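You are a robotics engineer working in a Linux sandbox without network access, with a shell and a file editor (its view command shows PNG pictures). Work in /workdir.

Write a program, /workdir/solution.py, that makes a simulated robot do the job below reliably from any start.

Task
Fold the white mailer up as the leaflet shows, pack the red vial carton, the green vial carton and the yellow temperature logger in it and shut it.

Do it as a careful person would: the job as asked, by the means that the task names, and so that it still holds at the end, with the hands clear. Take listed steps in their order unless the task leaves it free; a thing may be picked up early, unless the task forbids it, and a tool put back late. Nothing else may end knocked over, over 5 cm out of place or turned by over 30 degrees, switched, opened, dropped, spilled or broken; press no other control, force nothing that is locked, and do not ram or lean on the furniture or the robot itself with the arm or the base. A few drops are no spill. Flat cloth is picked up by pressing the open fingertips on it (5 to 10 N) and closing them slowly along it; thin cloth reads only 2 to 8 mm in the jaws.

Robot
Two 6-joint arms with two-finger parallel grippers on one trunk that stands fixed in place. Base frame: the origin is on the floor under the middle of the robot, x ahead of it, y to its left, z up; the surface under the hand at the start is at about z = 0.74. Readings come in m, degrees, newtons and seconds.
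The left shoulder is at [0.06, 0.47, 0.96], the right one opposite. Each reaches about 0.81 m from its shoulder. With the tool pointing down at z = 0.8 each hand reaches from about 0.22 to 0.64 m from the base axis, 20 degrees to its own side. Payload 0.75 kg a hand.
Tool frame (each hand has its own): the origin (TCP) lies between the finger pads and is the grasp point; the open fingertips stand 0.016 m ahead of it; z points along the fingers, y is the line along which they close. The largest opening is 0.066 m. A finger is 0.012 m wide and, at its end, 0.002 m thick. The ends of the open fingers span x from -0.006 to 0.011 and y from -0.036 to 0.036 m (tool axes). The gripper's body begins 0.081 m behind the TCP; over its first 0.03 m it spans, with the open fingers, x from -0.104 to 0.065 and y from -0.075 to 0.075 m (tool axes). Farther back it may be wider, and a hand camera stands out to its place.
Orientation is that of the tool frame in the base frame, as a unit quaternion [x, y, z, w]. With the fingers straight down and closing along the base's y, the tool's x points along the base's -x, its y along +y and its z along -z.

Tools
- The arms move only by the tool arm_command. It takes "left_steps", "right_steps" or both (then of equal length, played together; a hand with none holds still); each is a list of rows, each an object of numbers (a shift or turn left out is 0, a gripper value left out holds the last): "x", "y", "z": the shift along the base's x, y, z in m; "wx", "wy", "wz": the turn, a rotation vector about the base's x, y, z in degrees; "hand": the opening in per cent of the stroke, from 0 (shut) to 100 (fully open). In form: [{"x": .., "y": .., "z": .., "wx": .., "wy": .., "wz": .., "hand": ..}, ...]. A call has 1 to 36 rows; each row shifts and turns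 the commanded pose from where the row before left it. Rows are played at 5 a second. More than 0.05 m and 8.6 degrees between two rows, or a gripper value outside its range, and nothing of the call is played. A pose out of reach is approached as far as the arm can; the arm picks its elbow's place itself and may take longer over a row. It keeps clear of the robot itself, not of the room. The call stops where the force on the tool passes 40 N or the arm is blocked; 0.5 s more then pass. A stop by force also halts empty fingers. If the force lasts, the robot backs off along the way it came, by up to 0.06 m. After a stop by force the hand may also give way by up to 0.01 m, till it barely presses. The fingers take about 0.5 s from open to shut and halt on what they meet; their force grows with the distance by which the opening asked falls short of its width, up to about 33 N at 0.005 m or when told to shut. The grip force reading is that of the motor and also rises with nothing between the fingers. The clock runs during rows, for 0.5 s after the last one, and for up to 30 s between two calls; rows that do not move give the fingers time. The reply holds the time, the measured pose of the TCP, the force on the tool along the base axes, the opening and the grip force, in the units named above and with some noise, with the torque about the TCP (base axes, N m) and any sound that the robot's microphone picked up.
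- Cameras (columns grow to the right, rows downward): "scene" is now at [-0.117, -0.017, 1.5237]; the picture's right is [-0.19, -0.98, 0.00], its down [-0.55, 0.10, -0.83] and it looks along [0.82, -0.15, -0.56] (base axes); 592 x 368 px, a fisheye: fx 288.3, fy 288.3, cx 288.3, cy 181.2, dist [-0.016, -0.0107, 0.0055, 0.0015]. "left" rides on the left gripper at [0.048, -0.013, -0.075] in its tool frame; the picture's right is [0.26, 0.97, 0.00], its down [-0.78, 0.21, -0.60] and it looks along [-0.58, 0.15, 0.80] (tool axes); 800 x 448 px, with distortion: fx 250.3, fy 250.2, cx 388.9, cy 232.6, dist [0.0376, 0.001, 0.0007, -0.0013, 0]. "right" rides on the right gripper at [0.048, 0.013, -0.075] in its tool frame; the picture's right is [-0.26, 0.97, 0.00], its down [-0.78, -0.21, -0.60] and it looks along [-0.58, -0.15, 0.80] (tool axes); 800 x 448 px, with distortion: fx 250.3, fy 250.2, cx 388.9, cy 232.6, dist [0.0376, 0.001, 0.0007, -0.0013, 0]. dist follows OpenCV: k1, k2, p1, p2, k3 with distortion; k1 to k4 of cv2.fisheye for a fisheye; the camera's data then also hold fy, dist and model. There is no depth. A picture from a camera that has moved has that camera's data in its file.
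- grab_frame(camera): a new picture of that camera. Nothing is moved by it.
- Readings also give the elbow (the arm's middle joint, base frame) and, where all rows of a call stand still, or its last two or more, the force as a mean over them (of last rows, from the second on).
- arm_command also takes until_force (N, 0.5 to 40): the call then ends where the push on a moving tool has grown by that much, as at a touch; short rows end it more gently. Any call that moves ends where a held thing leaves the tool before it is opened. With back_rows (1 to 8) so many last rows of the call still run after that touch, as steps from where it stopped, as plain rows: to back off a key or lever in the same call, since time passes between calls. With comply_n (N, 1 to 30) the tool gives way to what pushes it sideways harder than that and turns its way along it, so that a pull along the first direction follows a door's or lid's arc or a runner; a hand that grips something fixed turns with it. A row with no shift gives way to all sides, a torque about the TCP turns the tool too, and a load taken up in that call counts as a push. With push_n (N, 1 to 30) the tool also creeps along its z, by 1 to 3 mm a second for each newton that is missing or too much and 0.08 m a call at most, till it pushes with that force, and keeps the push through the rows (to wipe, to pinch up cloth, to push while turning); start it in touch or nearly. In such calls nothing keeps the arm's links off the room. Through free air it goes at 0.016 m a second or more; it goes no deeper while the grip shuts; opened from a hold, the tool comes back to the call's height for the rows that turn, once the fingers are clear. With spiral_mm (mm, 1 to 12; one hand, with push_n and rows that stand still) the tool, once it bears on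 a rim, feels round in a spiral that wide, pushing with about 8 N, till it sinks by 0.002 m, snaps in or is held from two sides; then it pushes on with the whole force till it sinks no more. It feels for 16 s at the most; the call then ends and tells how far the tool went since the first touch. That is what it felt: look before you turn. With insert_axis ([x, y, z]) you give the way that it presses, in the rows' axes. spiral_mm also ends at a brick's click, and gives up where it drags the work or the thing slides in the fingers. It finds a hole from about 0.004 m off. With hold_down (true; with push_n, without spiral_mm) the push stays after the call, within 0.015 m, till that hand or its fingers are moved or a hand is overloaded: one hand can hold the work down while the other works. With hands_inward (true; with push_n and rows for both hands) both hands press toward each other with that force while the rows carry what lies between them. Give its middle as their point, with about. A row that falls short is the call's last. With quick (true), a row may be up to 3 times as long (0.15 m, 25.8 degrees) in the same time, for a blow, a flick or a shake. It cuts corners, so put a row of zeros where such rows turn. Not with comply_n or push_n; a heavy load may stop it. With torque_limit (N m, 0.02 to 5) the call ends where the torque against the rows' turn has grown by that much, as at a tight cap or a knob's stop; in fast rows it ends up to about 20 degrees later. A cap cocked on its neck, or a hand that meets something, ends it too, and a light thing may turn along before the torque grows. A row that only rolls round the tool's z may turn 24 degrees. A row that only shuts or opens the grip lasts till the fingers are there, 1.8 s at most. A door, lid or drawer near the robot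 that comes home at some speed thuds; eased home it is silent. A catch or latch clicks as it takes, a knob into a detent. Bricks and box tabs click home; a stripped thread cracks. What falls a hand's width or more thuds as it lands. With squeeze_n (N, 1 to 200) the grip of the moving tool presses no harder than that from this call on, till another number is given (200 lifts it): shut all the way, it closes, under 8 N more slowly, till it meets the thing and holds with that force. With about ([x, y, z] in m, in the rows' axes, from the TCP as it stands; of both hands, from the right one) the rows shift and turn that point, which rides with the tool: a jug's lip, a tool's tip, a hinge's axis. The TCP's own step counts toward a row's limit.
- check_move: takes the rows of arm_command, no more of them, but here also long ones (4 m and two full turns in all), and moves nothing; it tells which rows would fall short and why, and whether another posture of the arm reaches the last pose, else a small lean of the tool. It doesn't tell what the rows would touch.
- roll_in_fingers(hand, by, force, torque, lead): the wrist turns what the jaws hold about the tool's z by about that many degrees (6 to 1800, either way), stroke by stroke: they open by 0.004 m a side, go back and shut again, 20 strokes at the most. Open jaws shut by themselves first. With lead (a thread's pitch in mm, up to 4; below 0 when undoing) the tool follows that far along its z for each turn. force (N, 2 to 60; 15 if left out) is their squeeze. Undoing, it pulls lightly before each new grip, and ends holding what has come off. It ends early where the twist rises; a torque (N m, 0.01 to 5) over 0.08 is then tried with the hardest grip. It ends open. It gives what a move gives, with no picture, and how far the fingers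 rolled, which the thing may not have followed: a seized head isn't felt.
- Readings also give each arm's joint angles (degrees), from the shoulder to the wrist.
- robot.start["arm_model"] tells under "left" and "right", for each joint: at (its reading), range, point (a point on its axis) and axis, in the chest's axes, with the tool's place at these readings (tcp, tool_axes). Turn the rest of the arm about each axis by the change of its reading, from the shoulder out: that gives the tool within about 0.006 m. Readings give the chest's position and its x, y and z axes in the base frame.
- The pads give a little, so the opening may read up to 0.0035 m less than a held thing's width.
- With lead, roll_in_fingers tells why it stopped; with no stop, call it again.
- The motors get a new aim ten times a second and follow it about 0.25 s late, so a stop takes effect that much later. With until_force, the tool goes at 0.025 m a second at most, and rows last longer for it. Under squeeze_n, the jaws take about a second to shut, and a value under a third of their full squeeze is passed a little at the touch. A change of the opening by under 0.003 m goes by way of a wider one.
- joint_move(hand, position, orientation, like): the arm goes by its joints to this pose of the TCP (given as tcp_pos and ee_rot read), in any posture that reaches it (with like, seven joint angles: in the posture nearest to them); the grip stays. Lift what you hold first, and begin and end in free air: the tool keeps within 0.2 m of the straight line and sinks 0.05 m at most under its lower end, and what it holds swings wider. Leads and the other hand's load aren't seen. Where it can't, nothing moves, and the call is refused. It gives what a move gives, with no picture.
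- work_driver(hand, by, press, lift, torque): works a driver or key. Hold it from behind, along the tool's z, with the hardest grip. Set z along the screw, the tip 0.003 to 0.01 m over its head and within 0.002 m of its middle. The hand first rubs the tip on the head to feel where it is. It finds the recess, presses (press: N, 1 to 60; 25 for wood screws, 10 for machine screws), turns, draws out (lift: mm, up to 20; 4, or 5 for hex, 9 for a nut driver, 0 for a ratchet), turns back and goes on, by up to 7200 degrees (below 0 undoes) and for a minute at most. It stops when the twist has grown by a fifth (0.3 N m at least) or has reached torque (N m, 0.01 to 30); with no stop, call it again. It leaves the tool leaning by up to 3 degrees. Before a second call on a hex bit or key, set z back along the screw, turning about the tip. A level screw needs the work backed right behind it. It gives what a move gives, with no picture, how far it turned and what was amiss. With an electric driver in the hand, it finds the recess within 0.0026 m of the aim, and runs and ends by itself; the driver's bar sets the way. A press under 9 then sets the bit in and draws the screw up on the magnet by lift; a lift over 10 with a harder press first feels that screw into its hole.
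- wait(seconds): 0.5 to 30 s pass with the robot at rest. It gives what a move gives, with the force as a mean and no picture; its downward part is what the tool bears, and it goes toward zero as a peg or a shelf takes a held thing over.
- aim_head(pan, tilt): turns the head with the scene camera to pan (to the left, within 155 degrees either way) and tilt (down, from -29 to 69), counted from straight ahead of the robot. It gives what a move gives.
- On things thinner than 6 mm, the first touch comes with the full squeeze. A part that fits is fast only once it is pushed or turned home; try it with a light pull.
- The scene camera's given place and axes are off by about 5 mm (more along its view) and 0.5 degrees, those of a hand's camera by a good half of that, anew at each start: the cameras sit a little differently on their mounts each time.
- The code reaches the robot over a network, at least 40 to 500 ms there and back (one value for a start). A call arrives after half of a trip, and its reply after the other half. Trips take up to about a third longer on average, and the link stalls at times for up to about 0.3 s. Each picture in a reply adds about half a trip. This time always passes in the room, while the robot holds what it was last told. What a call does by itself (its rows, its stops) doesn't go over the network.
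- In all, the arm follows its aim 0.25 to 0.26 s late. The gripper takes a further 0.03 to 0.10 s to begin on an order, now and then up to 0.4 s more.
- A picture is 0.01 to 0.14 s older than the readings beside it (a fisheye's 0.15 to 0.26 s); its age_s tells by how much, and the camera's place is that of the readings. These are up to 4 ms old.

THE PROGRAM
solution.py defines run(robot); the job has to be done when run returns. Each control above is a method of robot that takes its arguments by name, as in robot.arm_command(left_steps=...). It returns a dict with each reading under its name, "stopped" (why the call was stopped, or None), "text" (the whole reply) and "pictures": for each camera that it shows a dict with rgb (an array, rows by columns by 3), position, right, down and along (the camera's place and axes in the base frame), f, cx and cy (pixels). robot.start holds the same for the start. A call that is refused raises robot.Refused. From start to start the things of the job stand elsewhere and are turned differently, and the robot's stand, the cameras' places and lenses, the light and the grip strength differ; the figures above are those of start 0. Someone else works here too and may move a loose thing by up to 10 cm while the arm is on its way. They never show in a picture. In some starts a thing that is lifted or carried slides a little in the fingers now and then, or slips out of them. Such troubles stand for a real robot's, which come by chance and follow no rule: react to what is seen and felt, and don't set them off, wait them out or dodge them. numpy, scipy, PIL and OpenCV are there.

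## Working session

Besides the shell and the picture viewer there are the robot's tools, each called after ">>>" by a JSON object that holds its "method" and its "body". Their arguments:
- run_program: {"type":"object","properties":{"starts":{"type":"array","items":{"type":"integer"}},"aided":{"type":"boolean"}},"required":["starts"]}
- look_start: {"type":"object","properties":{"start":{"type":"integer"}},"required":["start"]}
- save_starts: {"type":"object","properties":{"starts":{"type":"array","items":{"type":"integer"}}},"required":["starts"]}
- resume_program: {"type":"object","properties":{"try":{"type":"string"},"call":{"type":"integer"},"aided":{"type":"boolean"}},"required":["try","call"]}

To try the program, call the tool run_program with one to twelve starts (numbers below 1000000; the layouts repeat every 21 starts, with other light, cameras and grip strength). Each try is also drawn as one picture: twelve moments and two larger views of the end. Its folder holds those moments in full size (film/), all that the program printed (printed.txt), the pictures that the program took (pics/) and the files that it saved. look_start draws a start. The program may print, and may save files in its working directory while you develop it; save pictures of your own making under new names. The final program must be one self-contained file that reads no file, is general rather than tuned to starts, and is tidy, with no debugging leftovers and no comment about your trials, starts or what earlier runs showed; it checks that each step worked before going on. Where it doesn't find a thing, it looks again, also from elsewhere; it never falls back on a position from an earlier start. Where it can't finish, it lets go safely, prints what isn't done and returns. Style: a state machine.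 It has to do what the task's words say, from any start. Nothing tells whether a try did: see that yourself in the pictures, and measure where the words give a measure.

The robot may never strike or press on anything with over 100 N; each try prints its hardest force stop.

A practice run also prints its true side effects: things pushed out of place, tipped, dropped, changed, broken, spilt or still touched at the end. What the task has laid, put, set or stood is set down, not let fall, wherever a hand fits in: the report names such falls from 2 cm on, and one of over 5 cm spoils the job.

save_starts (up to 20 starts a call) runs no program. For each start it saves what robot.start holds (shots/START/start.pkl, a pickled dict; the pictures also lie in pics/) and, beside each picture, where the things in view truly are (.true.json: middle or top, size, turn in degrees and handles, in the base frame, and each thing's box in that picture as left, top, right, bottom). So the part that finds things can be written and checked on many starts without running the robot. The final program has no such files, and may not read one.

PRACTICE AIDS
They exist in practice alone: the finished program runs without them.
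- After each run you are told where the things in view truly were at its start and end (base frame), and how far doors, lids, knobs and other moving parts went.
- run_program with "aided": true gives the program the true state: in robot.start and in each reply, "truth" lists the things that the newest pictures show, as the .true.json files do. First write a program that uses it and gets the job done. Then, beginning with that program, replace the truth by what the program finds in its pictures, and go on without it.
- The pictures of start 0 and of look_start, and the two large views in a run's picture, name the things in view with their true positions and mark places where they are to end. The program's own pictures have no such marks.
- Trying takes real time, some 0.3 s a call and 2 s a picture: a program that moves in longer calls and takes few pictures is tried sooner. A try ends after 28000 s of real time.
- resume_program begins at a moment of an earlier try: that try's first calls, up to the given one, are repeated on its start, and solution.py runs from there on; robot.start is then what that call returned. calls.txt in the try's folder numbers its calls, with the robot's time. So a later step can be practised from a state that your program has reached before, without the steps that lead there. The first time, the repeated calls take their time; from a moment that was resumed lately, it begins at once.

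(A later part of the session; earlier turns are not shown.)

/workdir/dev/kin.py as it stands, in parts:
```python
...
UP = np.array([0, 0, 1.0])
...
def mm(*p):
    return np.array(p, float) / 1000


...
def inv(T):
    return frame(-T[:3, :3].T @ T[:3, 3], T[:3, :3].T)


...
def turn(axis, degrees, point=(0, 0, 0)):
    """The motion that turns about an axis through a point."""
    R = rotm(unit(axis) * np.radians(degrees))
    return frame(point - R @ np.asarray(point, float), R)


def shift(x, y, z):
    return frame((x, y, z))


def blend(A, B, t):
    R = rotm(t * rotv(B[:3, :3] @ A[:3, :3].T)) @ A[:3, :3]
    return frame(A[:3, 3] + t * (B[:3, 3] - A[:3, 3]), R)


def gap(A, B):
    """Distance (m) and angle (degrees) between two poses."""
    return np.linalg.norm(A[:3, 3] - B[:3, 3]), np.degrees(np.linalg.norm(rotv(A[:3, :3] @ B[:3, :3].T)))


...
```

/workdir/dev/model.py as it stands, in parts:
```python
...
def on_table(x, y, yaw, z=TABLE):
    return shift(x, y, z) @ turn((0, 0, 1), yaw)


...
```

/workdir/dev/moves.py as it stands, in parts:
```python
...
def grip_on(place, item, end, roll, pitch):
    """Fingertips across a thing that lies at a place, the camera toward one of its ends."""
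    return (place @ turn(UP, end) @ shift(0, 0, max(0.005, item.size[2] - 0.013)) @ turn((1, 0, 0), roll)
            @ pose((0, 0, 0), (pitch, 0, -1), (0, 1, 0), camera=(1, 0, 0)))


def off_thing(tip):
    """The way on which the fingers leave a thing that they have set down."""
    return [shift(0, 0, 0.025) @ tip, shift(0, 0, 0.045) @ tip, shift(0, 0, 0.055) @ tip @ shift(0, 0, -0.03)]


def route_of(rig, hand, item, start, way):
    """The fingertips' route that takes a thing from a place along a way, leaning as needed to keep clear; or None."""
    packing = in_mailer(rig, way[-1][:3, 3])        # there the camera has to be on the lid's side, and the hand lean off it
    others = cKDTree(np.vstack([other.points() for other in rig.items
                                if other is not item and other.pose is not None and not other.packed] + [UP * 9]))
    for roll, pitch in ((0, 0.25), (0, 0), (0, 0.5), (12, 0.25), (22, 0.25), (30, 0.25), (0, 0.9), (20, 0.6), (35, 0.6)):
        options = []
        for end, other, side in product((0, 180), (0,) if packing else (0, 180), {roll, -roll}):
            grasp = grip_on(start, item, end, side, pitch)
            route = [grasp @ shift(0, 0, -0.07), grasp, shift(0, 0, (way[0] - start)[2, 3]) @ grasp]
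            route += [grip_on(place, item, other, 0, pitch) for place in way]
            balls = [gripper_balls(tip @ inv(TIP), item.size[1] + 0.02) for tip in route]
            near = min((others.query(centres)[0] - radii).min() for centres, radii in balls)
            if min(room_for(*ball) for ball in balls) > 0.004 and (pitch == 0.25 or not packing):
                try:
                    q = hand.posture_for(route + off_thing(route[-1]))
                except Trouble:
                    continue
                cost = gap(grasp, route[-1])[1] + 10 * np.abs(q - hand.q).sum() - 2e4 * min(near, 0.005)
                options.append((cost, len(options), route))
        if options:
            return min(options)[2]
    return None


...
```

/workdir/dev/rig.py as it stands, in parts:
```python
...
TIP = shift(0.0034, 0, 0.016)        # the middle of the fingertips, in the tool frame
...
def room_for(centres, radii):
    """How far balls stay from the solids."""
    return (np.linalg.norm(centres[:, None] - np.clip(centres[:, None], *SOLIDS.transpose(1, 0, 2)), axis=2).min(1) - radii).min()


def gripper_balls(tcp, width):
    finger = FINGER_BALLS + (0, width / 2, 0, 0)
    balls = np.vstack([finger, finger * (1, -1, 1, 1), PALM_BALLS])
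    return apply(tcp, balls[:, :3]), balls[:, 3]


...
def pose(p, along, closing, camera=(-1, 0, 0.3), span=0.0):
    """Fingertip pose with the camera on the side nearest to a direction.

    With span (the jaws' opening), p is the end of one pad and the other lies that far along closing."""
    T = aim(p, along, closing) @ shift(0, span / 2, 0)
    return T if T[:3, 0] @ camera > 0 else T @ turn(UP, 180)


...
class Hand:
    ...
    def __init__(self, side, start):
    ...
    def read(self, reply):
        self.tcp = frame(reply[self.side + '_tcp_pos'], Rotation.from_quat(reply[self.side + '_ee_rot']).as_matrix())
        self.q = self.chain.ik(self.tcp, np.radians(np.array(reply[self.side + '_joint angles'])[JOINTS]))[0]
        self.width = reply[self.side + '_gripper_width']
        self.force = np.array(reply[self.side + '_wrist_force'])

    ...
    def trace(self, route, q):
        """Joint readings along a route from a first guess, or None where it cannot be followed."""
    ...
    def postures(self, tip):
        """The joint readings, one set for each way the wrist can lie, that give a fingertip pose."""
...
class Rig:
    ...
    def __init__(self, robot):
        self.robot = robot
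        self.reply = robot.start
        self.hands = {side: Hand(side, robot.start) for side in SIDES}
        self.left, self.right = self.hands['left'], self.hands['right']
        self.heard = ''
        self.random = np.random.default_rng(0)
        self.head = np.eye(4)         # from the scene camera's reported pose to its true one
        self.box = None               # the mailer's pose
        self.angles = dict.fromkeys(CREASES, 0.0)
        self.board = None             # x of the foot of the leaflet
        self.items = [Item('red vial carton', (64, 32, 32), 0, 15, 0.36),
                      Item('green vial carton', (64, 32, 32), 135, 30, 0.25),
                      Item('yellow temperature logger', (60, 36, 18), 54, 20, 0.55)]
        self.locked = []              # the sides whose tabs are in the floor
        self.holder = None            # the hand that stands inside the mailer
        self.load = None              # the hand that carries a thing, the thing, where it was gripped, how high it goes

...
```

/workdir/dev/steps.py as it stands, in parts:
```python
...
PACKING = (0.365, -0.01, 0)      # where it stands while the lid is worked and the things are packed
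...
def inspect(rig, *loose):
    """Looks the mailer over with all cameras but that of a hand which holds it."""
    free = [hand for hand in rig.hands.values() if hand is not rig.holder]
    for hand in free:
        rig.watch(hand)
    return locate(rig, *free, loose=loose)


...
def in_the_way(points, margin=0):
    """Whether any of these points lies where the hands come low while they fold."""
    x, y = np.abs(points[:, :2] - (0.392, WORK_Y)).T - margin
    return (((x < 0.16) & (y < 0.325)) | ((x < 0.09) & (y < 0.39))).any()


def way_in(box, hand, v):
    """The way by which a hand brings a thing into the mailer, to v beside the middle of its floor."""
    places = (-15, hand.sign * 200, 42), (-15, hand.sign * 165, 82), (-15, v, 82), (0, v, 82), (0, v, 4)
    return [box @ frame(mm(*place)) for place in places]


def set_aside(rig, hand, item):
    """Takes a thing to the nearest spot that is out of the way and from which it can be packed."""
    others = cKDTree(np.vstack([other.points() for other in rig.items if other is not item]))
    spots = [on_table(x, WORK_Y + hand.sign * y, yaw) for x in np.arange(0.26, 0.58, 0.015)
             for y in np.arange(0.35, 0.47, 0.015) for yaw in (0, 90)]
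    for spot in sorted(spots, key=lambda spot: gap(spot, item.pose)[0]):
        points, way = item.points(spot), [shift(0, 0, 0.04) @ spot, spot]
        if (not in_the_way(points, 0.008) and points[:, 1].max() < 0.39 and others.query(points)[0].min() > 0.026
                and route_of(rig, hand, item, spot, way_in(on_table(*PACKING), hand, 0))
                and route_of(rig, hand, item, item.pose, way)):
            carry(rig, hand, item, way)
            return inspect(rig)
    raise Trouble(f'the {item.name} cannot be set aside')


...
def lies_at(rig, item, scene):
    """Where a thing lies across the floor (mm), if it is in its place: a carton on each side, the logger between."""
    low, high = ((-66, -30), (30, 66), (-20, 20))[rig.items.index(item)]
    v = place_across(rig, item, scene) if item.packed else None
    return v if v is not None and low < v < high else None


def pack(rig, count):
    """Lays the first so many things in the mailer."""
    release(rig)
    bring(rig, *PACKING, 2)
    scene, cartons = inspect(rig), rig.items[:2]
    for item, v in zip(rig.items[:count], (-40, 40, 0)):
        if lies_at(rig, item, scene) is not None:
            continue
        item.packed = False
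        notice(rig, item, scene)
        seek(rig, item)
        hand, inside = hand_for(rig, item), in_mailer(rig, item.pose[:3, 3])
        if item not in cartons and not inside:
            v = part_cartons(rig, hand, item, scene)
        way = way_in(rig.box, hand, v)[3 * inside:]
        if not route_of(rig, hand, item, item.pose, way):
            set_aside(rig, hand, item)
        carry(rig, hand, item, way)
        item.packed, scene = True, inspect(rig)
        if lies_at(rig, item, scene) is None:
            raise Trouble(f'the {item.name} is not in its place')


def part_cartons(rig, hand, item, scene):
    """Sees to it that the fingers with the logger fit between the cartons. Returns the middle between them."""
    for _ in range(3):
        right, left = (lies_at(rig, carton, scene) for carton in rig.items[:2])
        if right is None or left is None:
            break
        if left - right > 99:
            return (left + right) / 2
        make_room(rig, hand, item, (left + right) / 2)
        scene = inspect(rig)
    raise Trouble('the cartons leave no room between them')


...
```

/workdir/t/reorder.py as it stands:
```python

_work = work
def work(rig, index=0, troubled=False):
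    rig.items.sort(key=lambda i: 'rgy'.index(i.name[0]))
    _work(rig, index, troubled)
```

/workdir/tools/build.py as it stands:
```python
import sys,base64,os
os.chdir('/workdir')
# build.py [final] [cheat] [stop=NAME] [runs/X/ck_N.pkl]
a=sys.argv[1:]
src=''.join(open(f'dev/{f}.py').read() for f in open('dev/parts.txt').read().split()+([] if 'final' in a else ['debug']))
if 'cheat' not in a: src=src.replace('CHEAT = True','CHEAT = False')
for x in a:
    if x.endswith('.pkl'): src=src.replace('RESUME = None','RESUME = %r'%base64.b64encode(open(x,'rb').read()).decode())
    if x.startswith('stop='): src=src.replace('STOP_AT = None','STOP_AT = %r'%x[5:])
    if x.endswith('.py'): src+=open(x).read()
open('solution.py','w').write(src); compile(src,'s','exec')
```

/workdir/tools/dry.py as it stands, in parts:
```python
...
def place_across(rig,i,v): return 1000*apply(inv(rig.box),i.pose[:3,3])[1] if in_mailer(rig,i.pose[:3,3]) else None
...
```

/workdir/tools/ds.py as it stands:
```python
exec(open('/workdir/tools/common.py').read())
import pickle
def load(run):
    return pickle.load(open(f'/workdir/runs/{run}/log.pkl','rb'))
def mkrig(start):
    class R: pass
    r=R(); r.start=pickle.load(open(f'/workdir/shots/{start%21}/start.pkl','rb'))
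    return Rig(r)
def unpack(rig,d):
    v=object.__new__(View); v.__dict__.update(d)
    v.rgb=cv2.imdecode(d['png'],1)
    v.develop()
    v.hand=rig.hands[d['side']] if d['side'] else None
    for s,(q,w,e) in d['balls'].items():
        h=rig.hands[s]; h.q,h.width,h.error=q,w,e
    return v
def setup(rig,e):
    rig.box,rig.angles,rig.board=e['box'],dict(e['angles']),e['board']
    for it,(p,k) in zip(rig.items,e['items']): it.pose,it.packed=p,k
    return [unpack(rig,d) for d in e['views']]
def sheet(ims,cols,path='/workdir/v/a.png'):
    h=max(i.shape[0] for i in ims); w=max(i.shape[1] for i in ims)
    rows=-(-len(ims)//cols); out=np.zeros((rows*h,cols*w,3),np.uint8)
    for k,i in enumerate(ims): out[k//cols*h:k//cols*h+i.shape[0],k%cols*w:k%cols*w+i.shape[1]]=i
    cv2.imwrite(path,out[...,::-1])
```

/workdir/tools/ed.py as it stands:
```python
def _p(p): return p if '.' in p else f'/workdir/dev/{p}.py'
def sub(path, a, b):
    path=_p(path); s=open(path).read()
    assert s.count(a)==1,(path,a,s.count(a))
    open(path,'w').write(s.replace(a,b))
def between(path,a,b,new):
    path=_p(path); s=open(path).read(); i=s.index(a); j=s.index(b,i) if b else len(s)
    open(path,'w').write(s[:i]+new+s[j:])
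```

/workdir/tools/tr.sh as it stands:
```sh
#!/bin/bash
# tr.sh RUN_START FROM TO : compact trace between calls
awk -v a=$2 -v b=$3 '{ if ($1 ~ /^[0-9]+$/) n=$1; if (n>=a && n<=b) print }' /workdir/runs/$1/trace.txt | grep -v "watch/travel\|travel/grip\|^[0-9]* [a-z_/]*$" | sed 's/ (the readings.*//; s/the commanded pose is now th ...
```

```bash
cd /workdir && tools/tr.sh 086_start11 378 500 170 | grep -v "travel\|rub_side\|settle"; python3 tools/build.py runs/084_start7/ck_537.pkl t/reorder.py
```

```text
379 release/leave_inside L -7,42,7 off 1,-1,-0 F 10,-13,-2 w51.4 R 10,-289,198 off 1,-2,1 F 3,0,-5 w65.6 [white 387,-43,2,-92,0] [red 256,312,16,0,0] [green 507,326,16,-8
380 leave_inside/grip L -6,43,7 off 2,-0,0 F 5,-6,-4 w29.2
382 leave_inside/let_go L -9,71,116 off -1,3,-9 F -2,1,-7 w29.2 R 11,-289,199 off 1,-2,1 F 3,1,-5 w65.6
  #0 q0.95 box 389,-43,-2 moved -1,2,0  ERR 3,-1,-0.6 
391 stand_inside/lower L -1,38,17 off -1,0,-3 F 3,-3,4 w39.6 R 11,-292,201 off 2,-2,3 F 2,0,-4 w65.6
393 stand_inside/grip L -1,39,18 off -1,1,-2 F -2,2,-4 w50.5
394 take_hold/stand_inside L -1,37,8 off -1,-1,-2 F 2,-2,4 w50.5
395 stand_inside/bear_down L -1,37,6 off -1,-1,1 F 4,-4,28 w50.6 back=89
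  #1 q0.95 box 389,-44,-2 moved -0,-2,0  ERR 3,-2,-0.4 
401 fold_ear/wrap L -1,39,7 off -1,-1,2 F -5,4,20 w50.6 R -107,-113,25 off 0,-1,-2 F -4,-4,7 w0.0
402 fold_ear/wrap L -1,38,7 off -1,-2,2 F -4,1,19 w50.6 R -54,-65,31 off 1,5,2 F 9,12,-6 w5.6 front=85 Rfe=172
403 fold_ear/wrap R -43,-160,92 off 2,0,0 F 8,4,-9 w45.9 front=90 Rfe=95
  #2 q0.94 box 389,-45,-2 moved -0,-1,0 Rfe=97 ERR 3,-2,-0.6 
408 release/leave_inside L -1,39,7 off -2,-2,-0 F 10,-14,-2 w50.5 [white 385,-43,1,-91,0]
409 leave_inside/grip L -1,40,7 off -2,-1,0 F 9,-12,-3 w29.8
411 leave_inside/let_go L -1,67,116 off -2,2,-9 F -2,1,-6 w29.6 [white 383,-42,1,-91,0]
  #3 q0.95 box 387,-43,-2 moved -2,2,0  ERR 3,-1,-0.6 
420 stand_inside/lower L -4,42,11 off -4,4,-9 F -9,13,3 w39.6 R 9,-291,201 off 2,-2,4 F 3,0,-4 w66.2
422 take_hold/stand_inside L -0,35,8 off -0,-3,-2 F 2,-3,5 w39.6
423 stand_inside/bear_down L -0,35,7 off -0,-3,2 F -0,-1,27 w39.9 R 9,-291,201 off 1,-2,4 F 3,0,-3 w66.2
  #4 q0.95 box 387,-45,-2 moved -0,-1,0  ERR 3,-3,-0.5 
  #5 q0.95 box 387,-44,-2 moved 0,1,-0 Router=6 Rtop=2 Rinner=3 ERR 3,-2,-0.7 
437 lock_side/lift_side R 0,-221,36 off 0,2,-0 F -7,-0,6 w66.2
439 lock_side/lift_side R -1,-96,92 off -1,-2,-3 F -2,-4,-6 w66.2 Router=69 Rtop=8 Rinner=4
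440 lock_side/lift_side R 0,-240,70 off 0,0,-0 F 2,1,2 w0.1
  #6 q0.91 box 387,-45,-2 moved 0,-1,0 Router=31 Rtop=4 Rinner=6 ERR 3,-3,-0.6 
444 lock_side/roll_side R -1,-99,80 off -1,-2,-2 F -5,-5,0 w0.1 Router=84 Rinner=5
445 lock_side/roll_side R -0,-76,45 off -0,1,-0 F -8,-6,4 w42.2 Router=88 Rtop=98 Rinner=15
446 lock_side/roll_side R 1,-79,12 off 1,-0,-0 F -6,-10,7 w35.1 Rinner=61 Rfe=90
447 lock_side/roll_side L -0,37,7 off -0,-3,2 F -1,0,26 w39.8 R 1,-88,15 off 1,4,-3 F 12,16,-7 w8.9 Router=90 Rtop=71 Rinner=109
449 roll_side/grip R 1,-88,15 off 1,4,-3 F 10,14,-8 w9.1
450 lock_side/roll_side R 1,-88,14 off 1,4,-1 F 5,9,13 w9.1 Rtop=74 Rinner=107
<451> lock_side/roll_side heard: click, click
451 lock_side/roll_side R 1,-88,13 off 1,4,0 F 3,8,18 w9.1 Rtop=80 Rinner=100
453 roll_side/grip R -1,-86,14 off -2,2,-4 F 2,0,-4 w23.8
454 lock_side/roll_side R -2,-91,93 off -2,-1,-7 F -1,0,-6 w23.8
  #7 q0.93 box 387,-45,-2 moved -0,0,-0 Router=90 Rtop=82 Rinner=58 ERR 4,-2,-0.4 Rinner:-42
== left side @458 t656
```

>>> {"method": "resume_program", "body": {"try": "084_start7", "call": 537, "aided": true}}

```text
start 7: the program ran to its end; ended at 980 s after 238 calls; force stops 0; side effects: none; picture: runs/087_start7/film.png
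truly, at the start (base frame, m): white mailer middle [0.334, -0.002, 0.741], turned -116.0 degrees; red vial carton middle [0.332, 0.228, 0.756], turned -109.0 degrees; white mailer inside top [0.338, -0.004, 0.743], turned -116.0 degrees; green vial carton middle [0.523, 0.23, 0.756], turned -52.0 degrees; yellow temperature logger middle [0.251, -0.326, 0.749], turned -82.0 degrees; white mailer right back ear middle [0.36, -0.141, 0.741], turned to 0.0 degrees (shut 90.0, open 0.0); white mailer right lid wing middle [0.441, -0.171, 0.741], turned to 0.0 degrees (shut 90.0, open 0.0); white mailer left inner wall middle [0.42, 0.172, 0.741], turned to 0.0 degrees (shut 90.0, open 0.0); white mailer left wall top middle [0.405, 0.142, 0.741], turned to 0.0 degrees (shut 90.0, open 0.0); white mailer right outer wall middle [0.279, -0.114, 0.741], turned to -0.0 degrees (shut 90.0, open 0.0); white mailer right wall top middle [0.264, -0.146, 0.741], turned to 0.0 degrees (shut 90.0, open 0.0); white mailer right inner wall middle [0.249, -0.176, 0.741], turned to 0.0 degrees (shut 90.0, open 0.0); white mailer back wall middle [0.411, -0.04, 0.741], turned to -0.0 degrees (shut 90.0, open 0.0); white mailer left outer wall middle [0.389, 0.11, 0.741], turned to -0.0 degrees (shut 90.0, open 0.0); white mailer left front ear middle [0.309, 0.137, 0.741], turned to -0.0 degrees (shut 90.0, open 0.0); white mailer lid middle [0.487, -0.076, 0.741], turned to -0.0 degrees (shut 90.0, open 0.0)
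truly, at the end (base frame, m): white mailer middle [0.354, -0.007, 0.741], turned -92.0 degrees; red vial carton middle [0.253, 0.311, 0.756], turned 180.0 degrees; white mailer inside top [0.358, -0.007, 0.743], turned -92.0 degrees; green vial carton middle [0.525, 0.312, 0.756], turned -1.0 degrees; yellow temperature logger middle [0.257, -0.402, 0.749], turned -1.0 degrees; white mailer left lid wing middle [0.432, 0.073, 0.857], turned to 89.8 degrees (shut 90.0, open 0.0); white mailer left wall top middle [0.357, 0.084, 0.805], turned to 84.0 degrees (shut 90.0, open 0.0); white mailer right lid wing middle [0.427, -0.091, 0.857], turned to 89.7 degrees (shut 90.0, open 0.0); white mailer left outer wall middle [0.357, 0.087, 0.773], turned to 89.6 degrees (shut 90.0, open 0.0); white mailer left inner wall middle [0.357, 0.08, 0.774], turned to 95.3 degrees (shut 90.0, open 0.0); white mailer left front ear middle [0.328, 0.084, 0.771], turned to 89.5 degrees (shut 90.0, open 0.0); white mailer right wall top middle [0.351, -0.097, 0.805], turned to 86.4 degrees (shut 90.0, open 0.0); white mailer left back ear middle [0.387, 0.083, 0.771], turned to 89.5 degrees (shut 90.0, open 0.0); white mailer right outer wall middle [0.351, -0.1, 0.773], turned to 89.6 degrees (shut 90.0, open 0.0); white mailer right back ear middle [0.381, -0.098, 0.771], turned to 89.5 degrees (shut 90.0, open 0.0); white mailer right inner wall middle [0.352, -0.093, 0.774], turned to 92.9 degrees (shut 90.0, open 0.0)
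truly, parts that move: white mailer right back ear turns from 90 (shut) to 0 (open) degrees: 0 at the start, 0 to 89.5 on the way, 89.5 at the end; white mailer right lid wing turns from 90 (shut) to 0 (open) degrees: 0 at the start, -8.9 to 172 on the way, 89.7 at the end; white mailer left inner wall turns from 90 (shut) to 0 (open) degrees: 0 at the start, 0 to 95.3 on the way, 95.3 at the end; white mailer left wall top turns from 90 (shut) to 0 (open) degrees: 0 at the start, 0 to 84 on the way, 84 at the end; white mailer right outer wall turns from 90 (shut) to 0 (open) degrees: -0 at the start, -0 to 89.6 on the way, 89.6 at the end; white mailer right wall top turns from 90 (shut) to 0 (open) degrees: 0 at the start, 0 to 86.5 on the way, 86.4 at the end; white mailer right inner wall turns from 90 (shut) to 0 (open) degrees: 0 at the start, 0 to 92.9 on the way, 92.9 at the end; white mailer back wall turns from 90 (shut) to 0 (open) degrees: -0 at the start, -0 to 91 on the way, 91 at the end
red carton: the left hand cannot reach the red vial carton
@635 red carton: the left hand cannot reach the red vial carton
@668 red carton: the left hand cannot reach the red vial carton
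@703 red carton: the left hand cannot reach the red vial carton
@738 red carton: the left hand cannot reach the red vial carton
not done: red carton, green carton, logger, shut
END red carton 775 Rbe=90 Rwing=90 Linner=95 Ltop=84 Router=90 Rtop=86 Rinner=93 back=91 Louter=90 Lfe=90 lid=-48 tuck=53 Rfe=90 front=91 Lbe=90 Lwing=90 cpu 25
```

```bash
cd /workdir && tools/tr.sh 087_start7 555 800 150 | grep -v "travel\|hold_ridge\|leave_ridge" | sed 's/ \(Ltop\|Rtop\|Linner\|Rinner\)[:=][-+0-9]*//g'
```

```text
  #1 q0.95 box 361,-9,-0 moved -1,1,-0 tuck=48 lid=-45 ERR 5,-5,-0.4
561 fold_wing/wrap R 103,-123,89 off -2,-1,-7 F -1,-1,-6 w0.0
562 fold_wing/wrap L -10,6,5 off -2,1,-0 F 0,-1,15 w22.8 R 93,-55,105 off -3,3,-1 F -8,1,5 w6.0 [white 355,-5,1,-91,0] Rwing=172
563 fold_wing/wrap R 82,-160,113 off -1,-0,-5 F 10,3,-7 w55.9 Rwing=90
  #2 q0.96 box 360,-10,-1 moved -1,-1,-1 Rwing=100 lid=-47 ERR 4,-5,0.0
== left wing @567 t765
568 release/leave_inside L -11,7,5 off -4,2,-2 F -3,4,-3 w22.8
570 leave_inside/let_go L -6,32,118 off 1,2,-7 F 2,-4,-5 w22.8 R 5,-288,203 off -0,-0,0 F 4,-0,-4 w66.1 lid=-48
  #3 q0.92 box 360,-9,-1 moved 0,1,0  ERR 5,-4,-0.0 Rwing:+10
581 hold/lower R -11,-6,4 off -1,-1,-1 F 1,-0,6 w22.1
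582 lower/settle R -10,-5,4 off 0,-0,-1 F 4,5,-3 w22.1
583 hold/bear_down R -10,-6,4 off 0,-1,-1 F 6,9,14 w22.1
  #4 q0.93 box 360,-8,-1 moved -0,1,0  ERR 4,-4,0.3
589 fold_wing/wrap L 105,122,87 off -2,-0,-8 F 0,1,-6 w0.0
590 fold_wing/wrap L 95,53,106 off -3,-5,1 F -13,1,8 w5.5 R -9,-8,4 off 1,-2,-1 F 5,8,15 w21.7 Lwing=172
591 fold_wing/wrap L 86,160,110 off -0,0,-6 F 12,-4,-9 w55.0 Lwing=90
  #5 q0.94 box 359,-11,-2 moved -0,-3,-1 Lwing=87 lid=-48 ERR 4,-4,-0.1
== red carton @596 t806
597 release/leave_inside L -7,261,202 off 0,0,-1 F -1,-0,0 w65.8 R -11,-6,4 off -2,-3,-3 F 2,3,-3 w21.9 [white 354,-7,1,-92,0]
598 leave_inside/let_go R -12,-6,5 off -3,-2,-2 F 5,8,-3 w22.1
599 leave_inside/let_go R -9,-31,119 off 0,-2,-6 F 1,2,-6 w22.1
  #6 q0.93 box 359,-12,-2 moved -1,-1,-0  ERR 5,-5,-0.2 Rwing:+10
  #7 q0.92 box 359,-12,-2 moved -0,-0,-0  ERR 5,-5,-0.2 Rwing:+10
  #8 item red v sure=True moved 1 ERR -6,0,0
613 pick_up/descend L -105,318,41 off 1,-1,1 F 3,-3,4 w51.8 R 10,-289,202 off -1,-0,1 F 6,-0,-3 w65.7
614 descend/settle L -107,319,38 off -1,0,-2 F 5,-2,3 w51.8
615 descend/settle L -106,319,41 off -0,0,1 F 0,-0,-8 w51.8
616 pick_up/descend L -107,318,29 off 2,-1,0 F 4,-1,5 w51.8
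617 pick_up/descend L -109,318,24 off 1,-1,0 F 4,-2,5 w51.8
618 pick_up/descend L -110,318,19 off 1,-1,1 F 3,-1,4 w51.8
619 pick_up/grip L -111,317,19 off 1,-2,-0 F 3,-2,7 w31.1
620 set_aside/carry L -111,318,59 off -1,-0,0 F -2,1,-8 w31.1 [red 252,312,56,180,1]
621 carry/descend L -110,317,42 off -0,-1,1 F 4,-1,5 w31.1 R 9,-289,202 off -1,-0,2 F 3,-1,-2 w65.7 [red 253,310,39,180,0]
622 descend/settle L -110,319,40 off -0,1,-1 F -7,4,2 w31.1 [red 253,313,37,180,1]
623 descend/settle L -110,318,42 off -0,-0,1 F -1,1,-8 w31.1 [red 253,312,39,180,1]
624 carry/descend L -109,317,30 off 1,-1,1 F 2,-2,4 w31.1 [red 254,310,27,180,0]
625 carry/descend L -109,316,24 off 1,-2,0 F 3,-2,5 w31.1 [red 254,310,21,180,0]
626 carry/descend L -109,316,20 off 1,-1,1 F 4,-3,5 w31.1 [red 254,310,16,180,0]
628 carry/set_free L -111,318,44 off -1,0,-0 F -2,2,-9 w37.6
629 carry/set_free L -104,319,104 off -1,1,1 F -2,-0,-9 w37.6
  #9 q0.92 box 359,-11,-2 moved 0,0,0  ERR 5,-5,-0.1 Rwing:+10 tuck:-6
!! the left hand cannot reach the red vial carton
== red carton @635 t844
636 back_off/resume L -11,262,209 off -0,1,-1 F 0,-1,-2 w65.9
637 back_off/resume R 8,-290,203 off -0,-0,-0 F -1,1,-3 w65.7
  #10 q0.92 box 359,-11,-2 moved -0,1,0 lid=-47 tuck=44 Louter=88 Lwing=92 Router=89 Rwing=89 ERR 5,-4,-0.1
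  #11 q0.92 box 359,-11,-2 moved 0,-0,0  ERR 5,-4,-0.1
  #12 item red v sure=True moved 1 ERR -5,-1,0
648 pick_up/descend L -103,317,42 off 1,-1,1 F 3,-1,5 w51.8
649 descend/settle L -104,318,40 off 1,-0,-0 F 3,-2,5 w51.8
650 pick_up/descend L -107,317,30 off 1,-1,1 F 4,-1,6 w51.8
651 pick_up/descend L -107,316,24 off 1,-2,-0 F 4,-2,5 w51.8 R 9,-290,204 off 0,-0,1 F 1,0,-0 w65.7
652 pick_up/descend L -108,317,19 off 2,-1,0 F 4,-1,6 w51.8
653 pick_up/grip L -109,316,18 off 1,-2,-1 F 3,-1,7 w31.0
654 set_aside/carry L -109,316,59 off 0,-1,0 F -2,2,-8 w31.0 [red 253,310,57,-180,0]
655 carry/descend L -108,315,42 off 1,-3,1 F 3,-2,5 w31.0 [red 254,309,40,180,0]
656 descend/settle L -109,318,40 off -0,0,-1 F 2,-2,3 w31.0 R 9,-290,204 off 0,-0,1 F -0,-1,-2 w65.7 [red 253,312,38,-180,0]
657 carry/descend L -109,318,29 off 0,0,0 F 0,-1,4 w31.0 [red 254,312,27,-180,1]
658 carry/descend L -109,318,25 off 0,0,1 F -0,1,5 w31.0 [red 254,312,22,-180,1]
659 carry/descend L -108,318,20 off 1,0,1 F -0,-1,5 w31.0 [red 254,312,18,-180,1]
660 set_free/grip [red 254,312,16,-180,0]
661 carry/set_free L -108,318,45 off 1,0,1 F -2,1,-7 w37.9
662 carry/set_free L -102,319,104 off -0,1,0 F -2,1,-8 w37.9
  #13 q0.91 box 359,-11,-2 moved -0,0,0  ERR 5,-4,-0.0 tuck:-8
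!! the left hand cannot reach the red vial carton
== red carton @668 t876
670 back_off/resume L -9,261,210 off -0,0,-0 F -1,2,-2 w66.0
  #14 q0.92 box 358,-11,-2 moved -0,0,-0 lid=-47 tuck=44 Louter=88 Lwing=92 Router=89 Rwing=90 ERR 4,-4,-0.1
  #15 q0.92 box 359,-11,-2 moved 0,-0,0  ERR 5,-4,-0.0
  #16 item red v sure=True moved 2 ERR -6,0,0
681 pick_up/descend L -104,318,42 off 1,-1,1 F 3,-2,6 w51.9
682 descend/settle L -103,320,39 off 1,0,-1 F 3,-2,6 w51.9
683 descend/settle L -105,321,39 off -1,1,-1 F 9,-6,-7 w51.9
684 pick_up/descend L -107,319,29 off 0,0,0 F 4,-2,4 w51.9
685 pick_up/descend L -107,319,24 off 1,-0,1 F 4,-1,5 w51.9
686 pick_up/descend L -108,319,19 off 1,-1,0 F 3,-2,5 w51.9
687 pick_up/grip L -109,319,18 off -0,-1,-1 F 4,0,7 w30.8
688 set_aside/carry L -109,317,58 off -0,-0,-1 F -2,2,-9 w30.8 [red 254,311,55,-180,0]
689 carry/descend L -108,315,41 off 1,-2,0 F 3,-1,5 w30.8 [red 255,309,38,-180,0]
690 descend/settle L -109,318,40 off -0,0,-1 F 1,-2,3 w30.8 [red 254,312,37,179,0]
691 descend/settle L -110,319,41 off -1,1,-0 F 9,-5,-7 w30.8 [red 253,313,38,-179,1]
692 carry/descend L -108,318,29 off 1,1,-0 F -0,0,5 w30.8 [red 255,313,26,-180,0]
693 carry/descend L -108,318,24 off 1,1,0 F 0,-1,6 w30.8 [red 255,312,22,-180,0]
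694 carry/descend L -108,318,19 off 1,1,-0 F 1,-0,5 w30.8 [red 255,312,16,-180,0]
696 carry/set_free L -108,319,43 off 1,1,-1 F -1,1,-8 w38.0
697 carry/set_free L -102,319,104 off -1,2,1 F -2,1,-8 w38.0
  #17 q0.92 box 359,-11,-2 moved 0,0,-0  ERR 5,-4,-0.1 tuck:-8
!! the left hand cannot reach the red vial carton
== red carton @703 t910
704 back_off/resume L -10,261,209 off -1,0,-1 F -1,0,-2 w65.9
705 back_off/resume R 9,-290,205 off -0,-0,-0 F -2,0,-2 w65.7
  #18 q0.92 box 359,-11,-2 moved -0,-0,0 lid=-47 tuck=44 Louter=88 Lwing=92 Router=89 Rwing=89 ERR 5,-4,-0.1
  #19 q0.92 box 359,-11,-2 moved 0,0,0  ERR 5,-4,-0.0
  #20 item red v sure=True moved 3 ERR -7,-0,0
716 pick_up/descend L -100,319,41 off 2,-1,0 F 3,-1,6 w52.0
717 descend/settle L -102,320,39 off -0,0,-1 F 1,-1,4 w52.0
718 descend/settle L -101,320,40 off -0,-0,0 F -2,1,-9 w52.0 R 10,-291,206 off 0,-0,1 F -0,0,-2 w65.7
719 pick_up/descend L -102,318,29 off 2,-2,1 F 3,-1,5 w52.0
720 pick_up/descend L -104,318,24 off 2,-2,1 F 4,-1,5 w52.0
721 pick_up/descend L -104,318,19 off 2,-2,0 F 4,-2,6 w52.0
722 pick_up/grip L -106,318,19 off 1,-2,-0 F 2,-0,4 w31.0
723 set_aside/carry L -109,318,58 off 0,0,-1 F -2,2,-8 w31.0 [red 253,312,55,-180,0]
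724 carry/descend L -108,317,40 off 1,-1,-0 F 2,-1,5 w31.0 [red 253,311,38,180,0]
725 descend/settle L -109,318,40 off -0,0,-1 F 0,-1,2 w31.0
726 descend/settle L -109,320,42 off -0,2,1 F 8,-6,-6 w31.0 [red 252,314,39,180,1]
727 carry/descend L -108,319,29 off 1,1,-0 F 2,-2,4 w31.0 [red 253,313,26,-180,0]
728 carry/descend L -110,319,24 off -1,2,-0 F -1,1,4 w31.0 [red 252,313,21,-180,1]
729 carry/descend L -109,319,19 off -1,1,-0 F 0,2,6 w31.0 [red 251,313,16,-180,1]
731 carry/set_free L -108,319,45 off 0,2,1 F -3,1,-9 w37.7
732 carry/set_free L -101,319,104 off 1,1,1 F -2,1,-8 w37.7
  #21 q0.92 box 358,-11,-2 moved -0,0,-0  ERR 4,-4,-0.1 tuck:-8
!! the left hand cannot reach the red vial carton
== red carton @738 t944
  #22 q0.92 box 359,-11,-2 moved 0,0,0 lid=-47 tuck=44 Louter=88 Lwing=92 Router=89 Rwing=90 ERR 5,-4,-0.1
  #23 q0.92 box 358,-11,-2 moved -0,0,-0  ERR 5,-4,-0.1
  #24 item red v sure=True moved 5 ERR -6,-1,0
751 pick_up/descend L -106,320,42 off 2,-1,2 F 4,-1,5 w51.8 R 10,-291,206 off 0,-0,0 F -1,0,-2 w65.7
752 descend/settle L -109,322,39 off -2,1,-1 F -0,-0,3 w51.8
753 descend/settle L -106,322,40 off 2,-0,-0 F 7,-6,-5 w51.8
754 pick_up/descend L -109,320,28 off 1,-1,-1 F 3,-2,5 w51.8
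755 pick_up/descend L -110,320,24 off 2,-1,0 F 4,-1,5 w51.8
756 pick_up/descend L -110,319,19 off 2,-2,0 F 5,-1,6 w51.8
757 pick_up/grip L -112,319,18 off 1,-2,-1 F 3,-1,7 w31.0
758 set_aside/carry L -110,317,59 off -1,-0,0 F -2,2,-8 w31.0 [red 253,311,57,180,0]
759 carry/descend L -109,316,42 off 0,-2,1 F 2,-1,5 w31.0 [red 254,310,39,180,0]
760 descend/settle L -110,319,40 off -1,1,-1 F 0,0,2 w31.0 [red 253,313,37,180,1]
761 descend/settle L -109,318,42 off 0,0,1 F -2,2,-9 w31.0 [red 254,312,40,179,0]
762 carry/descend L -109,317,29 off -0,-1,0 F 1,-0,4 w31.0 [red 253,311,27,180,0]
763 carry/descend L -109,316,24 off 0,-1,0 F 2,-1,4 w31.0 [red 254,311,22,180,0]
764 carry/descend L -109,317,19 off 0,-1,-0 F 2,-0,5 w31.0 [red 253,311,17,180,0]
766 carry/set_free L -110,317,44 off -1,-0,-0 F -3,0,-9 w37.9
767 carry/set_free L -101,319,102 off 0,2,-1 F -2,-0,-7 w37.9
  #25 q0.92 box 359,-11,-2 moved 0,-0,0  ERR 5,-4,-0.1 tuck:-8
!! the left hand cannot reach the red vial carton
774 back_off/resume L -10,261,210 off -0,0,-1 F -1,0,-2 w65.8
775 back_off/resume L -10,261,210 off -0,0,-1 F -1,0,-3 w65.8
```

```bash
cd /workdir && cat tools/common.py | head -12; cat > tools/ck.py <<'E'
exec(open('/workdir/tools/ds.py').read())
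def ck(path):
    class U(pickle.Unpickler):
        def persistent_load(s, n): return None if n == 'ROBOT' else globals()[n]
    return U(open('/workdir/runs/'+path+'.pkl','rb')).load()[1]
E
cat > /tmp/a.py <<'E'
exec(open('/workdir/tools/ck.py').read())
rig=ck('087_start7/ck_635'); h=rig.left; it=rig.items[0]
np.set_printoptions(suppress=True,precision=0,linewidth=150)
print(np.degrees(h.chain.limits).T)
for v in (0,-20,-30,-40):
  for end in (0,180):
    way=way_in(rig.box,h,v)
    grasp=grip_on(it.pose,it,end,0,0.25)
    route=[grasp@shift(0,0,-0.07),grasp,shift(0,0,0.04)@grasp]+[grip_on(p,it,0,0,0.25) for p in way]
    route+=off_thing(route[-1])
    for q in h.postures(route[0]):
        for n in range(2,len(route)+1):
            p=h.trace(route[:n],q)
            if p is None: break
            last=p
        print(v,end,n,p is not None,np.degrees(q),np.degrees(last[-1]), round(min(room_for(*gripper_balls(t@inv(TIP),0.052)) for t in route)*1e3))
E
python3 /tmp/a.py
```

```text
import sys,pickle,json,os
for f in open('/workdir/dev/parts.txt').read().split(): exec(compile(open(f'/workdir/dev/{f}.py').read(),f,'exec'))
np.set_printoptions(suppress=True,precision=2,linewidth=200)
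[[-175. -104.    2. -175. -105. -175.]
 [ 175.   70.  178.  175.  126.  175.]]
0 0 11 True [  52.  -10.  150.  -22.   33. -111.] [  64.   42.   65.  -15.   68. -113.] -42
0 0 11 True [ 52. -10. 150. 158. -32.  69.] [ 64.  42.  65. 165. -67.  67.] -42
0 180 4 False [ 31.   8. 127.   7.  58.  26.] [ 33.  10. 131.   8.  51.  26.] 30
0 180 4 False [  31.    8.  127. -173.  -57. -154.] [  33.   10.  131. -172.  -50. -154.] 30
-20 0 11 True [  52.  -10.  150.  -22.   33. -111.] [  65.   47.   57.  -15.   71. -113.] -42
-20 0 11 True [ 52. -10. 150. 158. -32.  69.] [ 65.  47.  57. 165. -71.  67.] -42
-20 180 4 False [ 31.   8. 127.   7.  58.  26.] [ 33.  10. 131.   8.  51.  26.] 30
-20 180 4 False [  31.    8.  127. -173.  -57. -154.] [  33.   10.  131. -172.  -50. -154.] 30
-30 0 11 True [  52.  -10.  150.  -22.   33. -111.] [  66.   49.   52.  -15.   74. -113.] -42
-30 0 11 True [ 52. -10. 150. 158. -32.  69.] [ 66.  49.  52. 165. -73.  67.] -42
-30 180 4 False [ 31.   8. 127.   7.  58.  26.] [ 33.  10. 131.   8.  51.  26.] 30
-30 180 4 False [  31.    8.  127. -173.  -57. -154.] [  33.   10.  131. -172.  -50. -154.] 30
-40 0 11 True [  52.  -10.  150.  -22.   33. -111.] [  66.   52.   47.  -15.   76. -113.] -42
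-40 0 11 True [ 52. -10. 150. 158. -32.  69.] [ 66.  52.  47. 165. -75.  67.] -42
-40 180 4 False [ 31.   8. 127.   7.  58.  26.] [ 33.  10. 131.   8.  51.  26.] 29
-40 180 4 False [  31.    8.  127. -173.  -57. -154.] [  33.   10.  131. -172.  -50. -154.] 29
```

```bash
cd /workdir && grep -n -A14 "^class Item" dev/*.py | cut -c1-160; grep -n -A12 "^def blend\|^def turn" dev/kin.py | head -40
```

```text
dev/model.py:119:class Item:
dev/model.py-120-    """A box-shaped thing; its frame lies on the table under its middle, with x along its length."""
dev/model.py-121-
dev/model.py-122-    def __init__(self, name, size, hue, spread, vivid):
dev/model.py-123-        self.name, self.size = name, mm(*size)
dev/model.py-124-        self.hue, self.spread, self.vivid = hue, spread, vivid
dev/model.py-125-        self.pose = None
dev/model.py-126-        self.packed = False
dev/model.py-127-
dev/model.py-128-    def points(self, place=None):
dev/model.py-129-        steps = [np.linspace(-0.5, 0.5, 5), np.linspace(-0.5, 0.5, 3), np.linspace(0, 1, 3)]
dev/model.py-130-        return apply(self.pose if place is None else place, np.stack(np.meshgrid(*steps), -1).reshape(-1, 3) * self.size)
60:def turn(axis, degrees, point=(0, 0, 0)):
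61-    """The motion that turns about an axis through a point."""
62-    R = rotm(unit(axis) * np.radians(degrees))
63-    return frame(point - R @ np.asarray(point, float), R)
64-
65-
66-def shift(x, y, z):
67-    return frame((x, y, z))
68-
69-
70:def blend(A, B, t):
71-    R = rotm(t * rotv(B[:3, :3] @ A[:3, :3].T)) @ A[:3, :3]
72-    return frame(A[:3, 3] + t * (B[:3, 3] - A[:3, 3]), R)
73-
74-
75-def gap(A, B):
76-    """Distance (m) and angle (degrees) between two poses."""
77-    return np.linalg.norm(A[:3, 3] - B[:3, 3]), np.degrees(np.linalg.norm(rotv(A[:3, :3] @ B[:3, :3].T)))
78-
79-
80-class Chain:
81-    """Kinematics of one arm, from the model that the robot reports."""
82-
```

```bash
cd /workdir && python3 - <<'E'
exec(open('/workdir/tools/ed.py').read())
sub('model','''    def __init__(self, name, size, hue, spread, vivid):
        self.name, self.size = name, mm(*size)
''','''    def __init__(self, name, size, place, hue, spread, vivid):
        self.name, self.size = name, mm(*size)
        self.place = place      # where it is laid across the floor of the mailer, mm to the left of the middle
''')
sub('rig',"(64, 32, 32), 0, 15","(64, 32, 32), -40, 0, 15")
sub('rig',"(64, 32, 32), 135","(64, 32, 32), 40, 135")
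sub('rig',"(60, 36, 18), 54","(60, 36, 18), 0, 54")
between('moves',"        for end, other, side in product(","            balls = [",'''        for end, other, side, swing in product((0, 180), (0,) if packing else (0, 180), {roll, -roll}, (0, 180)):
            grasp, places = grip_on(start, item, end, side, pitch), [grip_on(place, item, other, 0, pitch) for place in way]
            lifted = shift(0, 0, (way[0] - start)[2, 3]) @ grasp
            if swing and gap(lifted, places[0])[1] < 120:      # a wide turn may go either way round
                continue
            middle = blend(lifted, places[0], 0.5)
            route = [grasp @ shift(0, 0, -0.07), grasp, lifted, turn(UP, swing, middle[:3, 3]) @ middle, *places]
''')
sub('moves',"cost = gap(grasp, route[-1])[1] + 10","cost = gap(grasp, route[-1])[1] + swing / 4 + 10")
sub('steps','''        if (not in_the_way(points, 0.008) and''','''        same = gap(spot, item.pose)[0] < 0.02 and abs(spot[:3, 0] @ item.pose[:3, 0]) > 0.95
        if (not same and not in_the_way(points, 0.008) and''')
sub('steps',"way_in(on_table(*PACKING), hand, 0))","way_in(on_table(*PACKING), hand, item.place))")
between('steps',"    low, high = ((-66","def pack(",'''    v = place_across(rig, item, scene) if item.packed else None
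    return v if v is not None and abs(v - 1.2 * item.place) < 19 else None


''')
sub('steps','''    scene, cartons = inspect(rig), rig.items[:2]
    for item, v in zip(rig.items[:count], (-40, 40, 0)):''','''    scene = inspect(rig)
    for item in rig.items[:count]:''')
sub('steps','''        if item not in cartons and not inside:
            v = part_cartons(rig, hand, item, scene)
''','''        v = item.place if item.place or inside else part_cartons(rig, hand, item, scene)
''')
E
cat > t/reorder.py <<'E'

_work = work
def work(rig, index=0, troubled=False):
    rig.items.sort(key=lambda i: 'rgy'.index(i.name[0]))
    for i, v in zip(rig.items, (-40, 40, 0)): i.place = v
    rig.items[2].hue, rig.items[2].spread = 54, 20
    _work(rig, index, troubled)
E
python3 tools/build.py runs/087_start7/ck_596.pkl t/reorder.py; (python3 tools/dry.py 0,1,2,3,4,5,6,7,8,9,10 0.02 > /tmp/d1.txt 2>&1 &) ; python3 tools/dry.py 11,12,13,14,15,16,17,18,19,20 0.02 2>&1 | cut -c1-330; sleep 15; cut -c1-330 /tmp/d1.txt; head -3 runs/087_start7/calls.txt | cut -c1-150; grep -c . runs/087_start7/calls.txt; tail -2 runs/087_start7/calls.txt | cut -c1-150
```

```text
11 17s 490 g>0.26,0.31,0 y>0.44,-0.47,0
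12 18s 510 r>0.28,0.33,90 g>0.52,0.33,90 y>0.41,-0.47,0
13 17s 506 r>0.26,0.33,0 g>0.52,0.33,90 y>0.46,-0.47,0
14 17s 509 r>0.28,0.33,90 g>0.52,0.33,90 y>0.29,-0.47,0
15 18s 508 r>0.52,0.33,90 g>0.58,0.33,90 y>0.35,-0.47,0
16 17s 505 r>0.26,0.31,0 g>0.53,0.31,0 y>0.28,-0.40,90
17 16s 506 r>0.26,0.31,0 g>0.52,0.33,90 y>0.28,-0.40,90
18 17s 509 r>0.26,0.31,0 g>0.52,0.33,90 y>0.28,-0.40,90
19 17s 507 r>0.28,0.33,90 g>0.52,0.33,90 y>0.44,-0.47,0
20 18s 509 r>0.26,0.31,0 g>0.52,0.33,90 y>0.43,-0.47,0
('item', 'back wall', 'pick_up/descend', 'l') 4 @17
('item', 'red carton', 'pick_up/descend', 'l') -2 @11
0 17s 510 r>0.28,0.33,90 g>0.52,0.33,90 y>0.35,-0.47,0
1 16s 507 r>0.28,0.33,90 g>0.53,0.31,0 y>0.28,-0.40,90
2 19s 506 r>0.28,0.33,90 g>0.53,0.31,0 y>0.38,-0.47,0
3 16s 504 r>0.28,0.33,90 g>0.52,0.33,90 y>0.28,-0.40,90
4 17s 510 r>0.28,0.33,90 g>0.52,0.33,90 y>0.28,-0.40,90
5 17s 491 r>0.28,0.33,90 g>0.53,0.31,0
6 16s 489 r>0.26,0.31,0 g>0.53,0.31,0
7 17s 505 r>0.26,0.31,0 g>0.53,0.31,0 y>0.26,-0.40,0
8 17s 512 r>0.28,0.33,90 g>0.52,0.33,90 y>0.52,-0.40,90
9 17s 508 r>0.28,0.33,90 g>0.52,0.33,90 y>0.52,-0.40,90
1 1.3 s joint_move
2 2.6 s joint_move
3 3.6 s arm_command
775
774 979.6 s joint_move
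775 980.4 s joint_move
```

```bash
cd /workdir && python3 tools/build.py runs/084_start7/ck_537.pkl t/reorder.py
```

```text
(no output)
```

>>> {"method": "resume_program", "body": {"try": "084_start7", "call": 537, "aided": true}}

```text
start 7: the program ran to its end; ended at 1016 s after 223 calls; force stops 0; side effects: none; picture: runs/088_start7/film.png
truly, at the start (base frame, m): white mailer middle [0.334, -0.002, 0.741], turned -116.0 degrees; red vial carton middle [0.332, 0.228, 0.756], turned -109.0 degrees; white mailer inside top [0.338, -0.004, 0.743], turned -116.0 degrees; green vial carton middle [0.523, 0.23, 0.756], turned -52.0 degrees; yellow temperature logger middle [0.251, -0.326, 0.749], turned -82.0 degrees; white mailer right back ear middle [0.36, -0.141, 0.741], turned to 0.0 degrees (shut 90.0, open 0.0); white mailer right lid wing middle [0.441, -0.171, 0.741], turned to 0.0 degrees (shut 90.0, open 0.0); white mailer left inner wall middle [0.42, 0.172, 0.741], turned to 0.0 degrees (shut 90.0, open 0.0); white mailer left wall top middle [0.405, 0.142, 0.741], turned to 0.0 degrees (shut 90.0, open 0.0); white mailer right outer wall middle [0.279, -0.114, 0.741], turned to -0.0 degrees (shut 90.0, open 0.0); white mailer right wall top middle [0.264, -0.146, 0.741], turned to 0.0 degrees (shut 90.0, open 0.0); white mailer right inner wall middle [0.249, -0.176, 0.741], turned to 0.0 degrees (shut 90.0, open 0.0); white mailer back wall middle [0.411, -0.04, 0.741], turned to -0.0 degrees (shut 90.0, open 0.0); white mailer left outer wall middle [0.389, 0.11, 0.741], turned to -0.0 degrees (shut 90.0, open 0.0); white mailer left front ear middle [0.309, 0.137, 0.741], turned to -0.0 degrees (shut 90.0,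 open 0.0); white mailer lid middle [0.487, -0.076, 0.741], turned to -0.0 degrees (shut 90.0, open 0.0)
truly, at the end (base frame, m): white mailer left wall top middle [0.361, 0.079, 0.804], turned to 93.2 degrees (shut 90.0, open 0.0); white mailer left outer wall middle [0.361, 0.082, 0.773], turned to 89.6 degrees (shut 90.0, open 0.0); white mailer right wall top middle [0.355, -0.102, 0.805], turned to 86.4 degrees (shut 90.0, open 0.0); white mailer left lid wing middle [0.362, 0.07, 0.779], turned to 89.9 degrees (shut 90.0, open 0.0); white mailer left inner wall middle [0.361, 0.075, 0.773], turned to 86.1 degrees (shut 90.0, open 0.0); white mailer right outer wall middle [0.354, -0.105, 0.773], turned to 89.6 degrees (shut 90.0, open 0.0); white mailer right inner wall middle [0.355, -0.098, 0.774], turned to 92.9 degrees (shut 90.0, open 0.0); white mailer right lid wing middle [0.357, -0.094, 0.779], turned to 89.6 degrees (shut 90.0, open 0.0); white mailer lid middle [0.359, -0.012, 0.802], turned to 91.9 degrees (shut 90.0, open 0.0); white mailer front wall middle [0.304, -0.01, 0.773], turned to 89.8 degrees (shut 90.0, open 0.0); white mailer back wall middle [0.411, -0.013, 0.773], turned to 90.6 degrees (shut 90.0, open 0.0); leaflet middle [0.748, -0.15, 0.873], turned -96.0 degrees
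truly, parts that move: white mailer right back ear turns from 90 (shut) to 0 (open) degrees: 0 at the start, 0 to 89.5 on the way, 89.5 at the end; white mailer right lid wing turns from 90 (shut) to 0 (open) degrees: 0 at the start, -8.1 to 172 on the way, 89.6 at the end; white mailer left inner wall turns from 90 (shut) to 0 (open) degrees: 0 at the start, 0 to 95.3 on the way, 86.1 at the end; white mailer left wall top turns from 90 (shut) to 0 (open) degrees: 0 at the start, 0 to 94.3 on the way, 93.2 at the end; white mailer right outer wall turns from 90 (shut) to 0 (open) degrees: -0 at the start, -0 to 89.6 on the way, 89.6 at the end; white mailer right wall top turns from 90 (shut) to 0 (open) degrees: 0 at the start, 0 to 86.5 on the way, 86.4 at the end; white mailer right inner wall turns from 90 (shut) to 0 (open) degrees: 0 at the start, 0 to 92.9 on the way, 92.9 at the end; white mailer back wall turns from 90 (shut) to 0 (open) degrees: -0 at the start, -0 to 90.6 on the way, 90.6 at the end
END shut 760 Rbe=90 Rwing=90 Linner=86 Ltop=93 Router=90 Rtop=86 Rinner=93 back=91 Louter=90 Lfe=90 lid=92 tuck=88 Rfe=90 front=90 Lbe=90 Lwing=90 cpu 16
```

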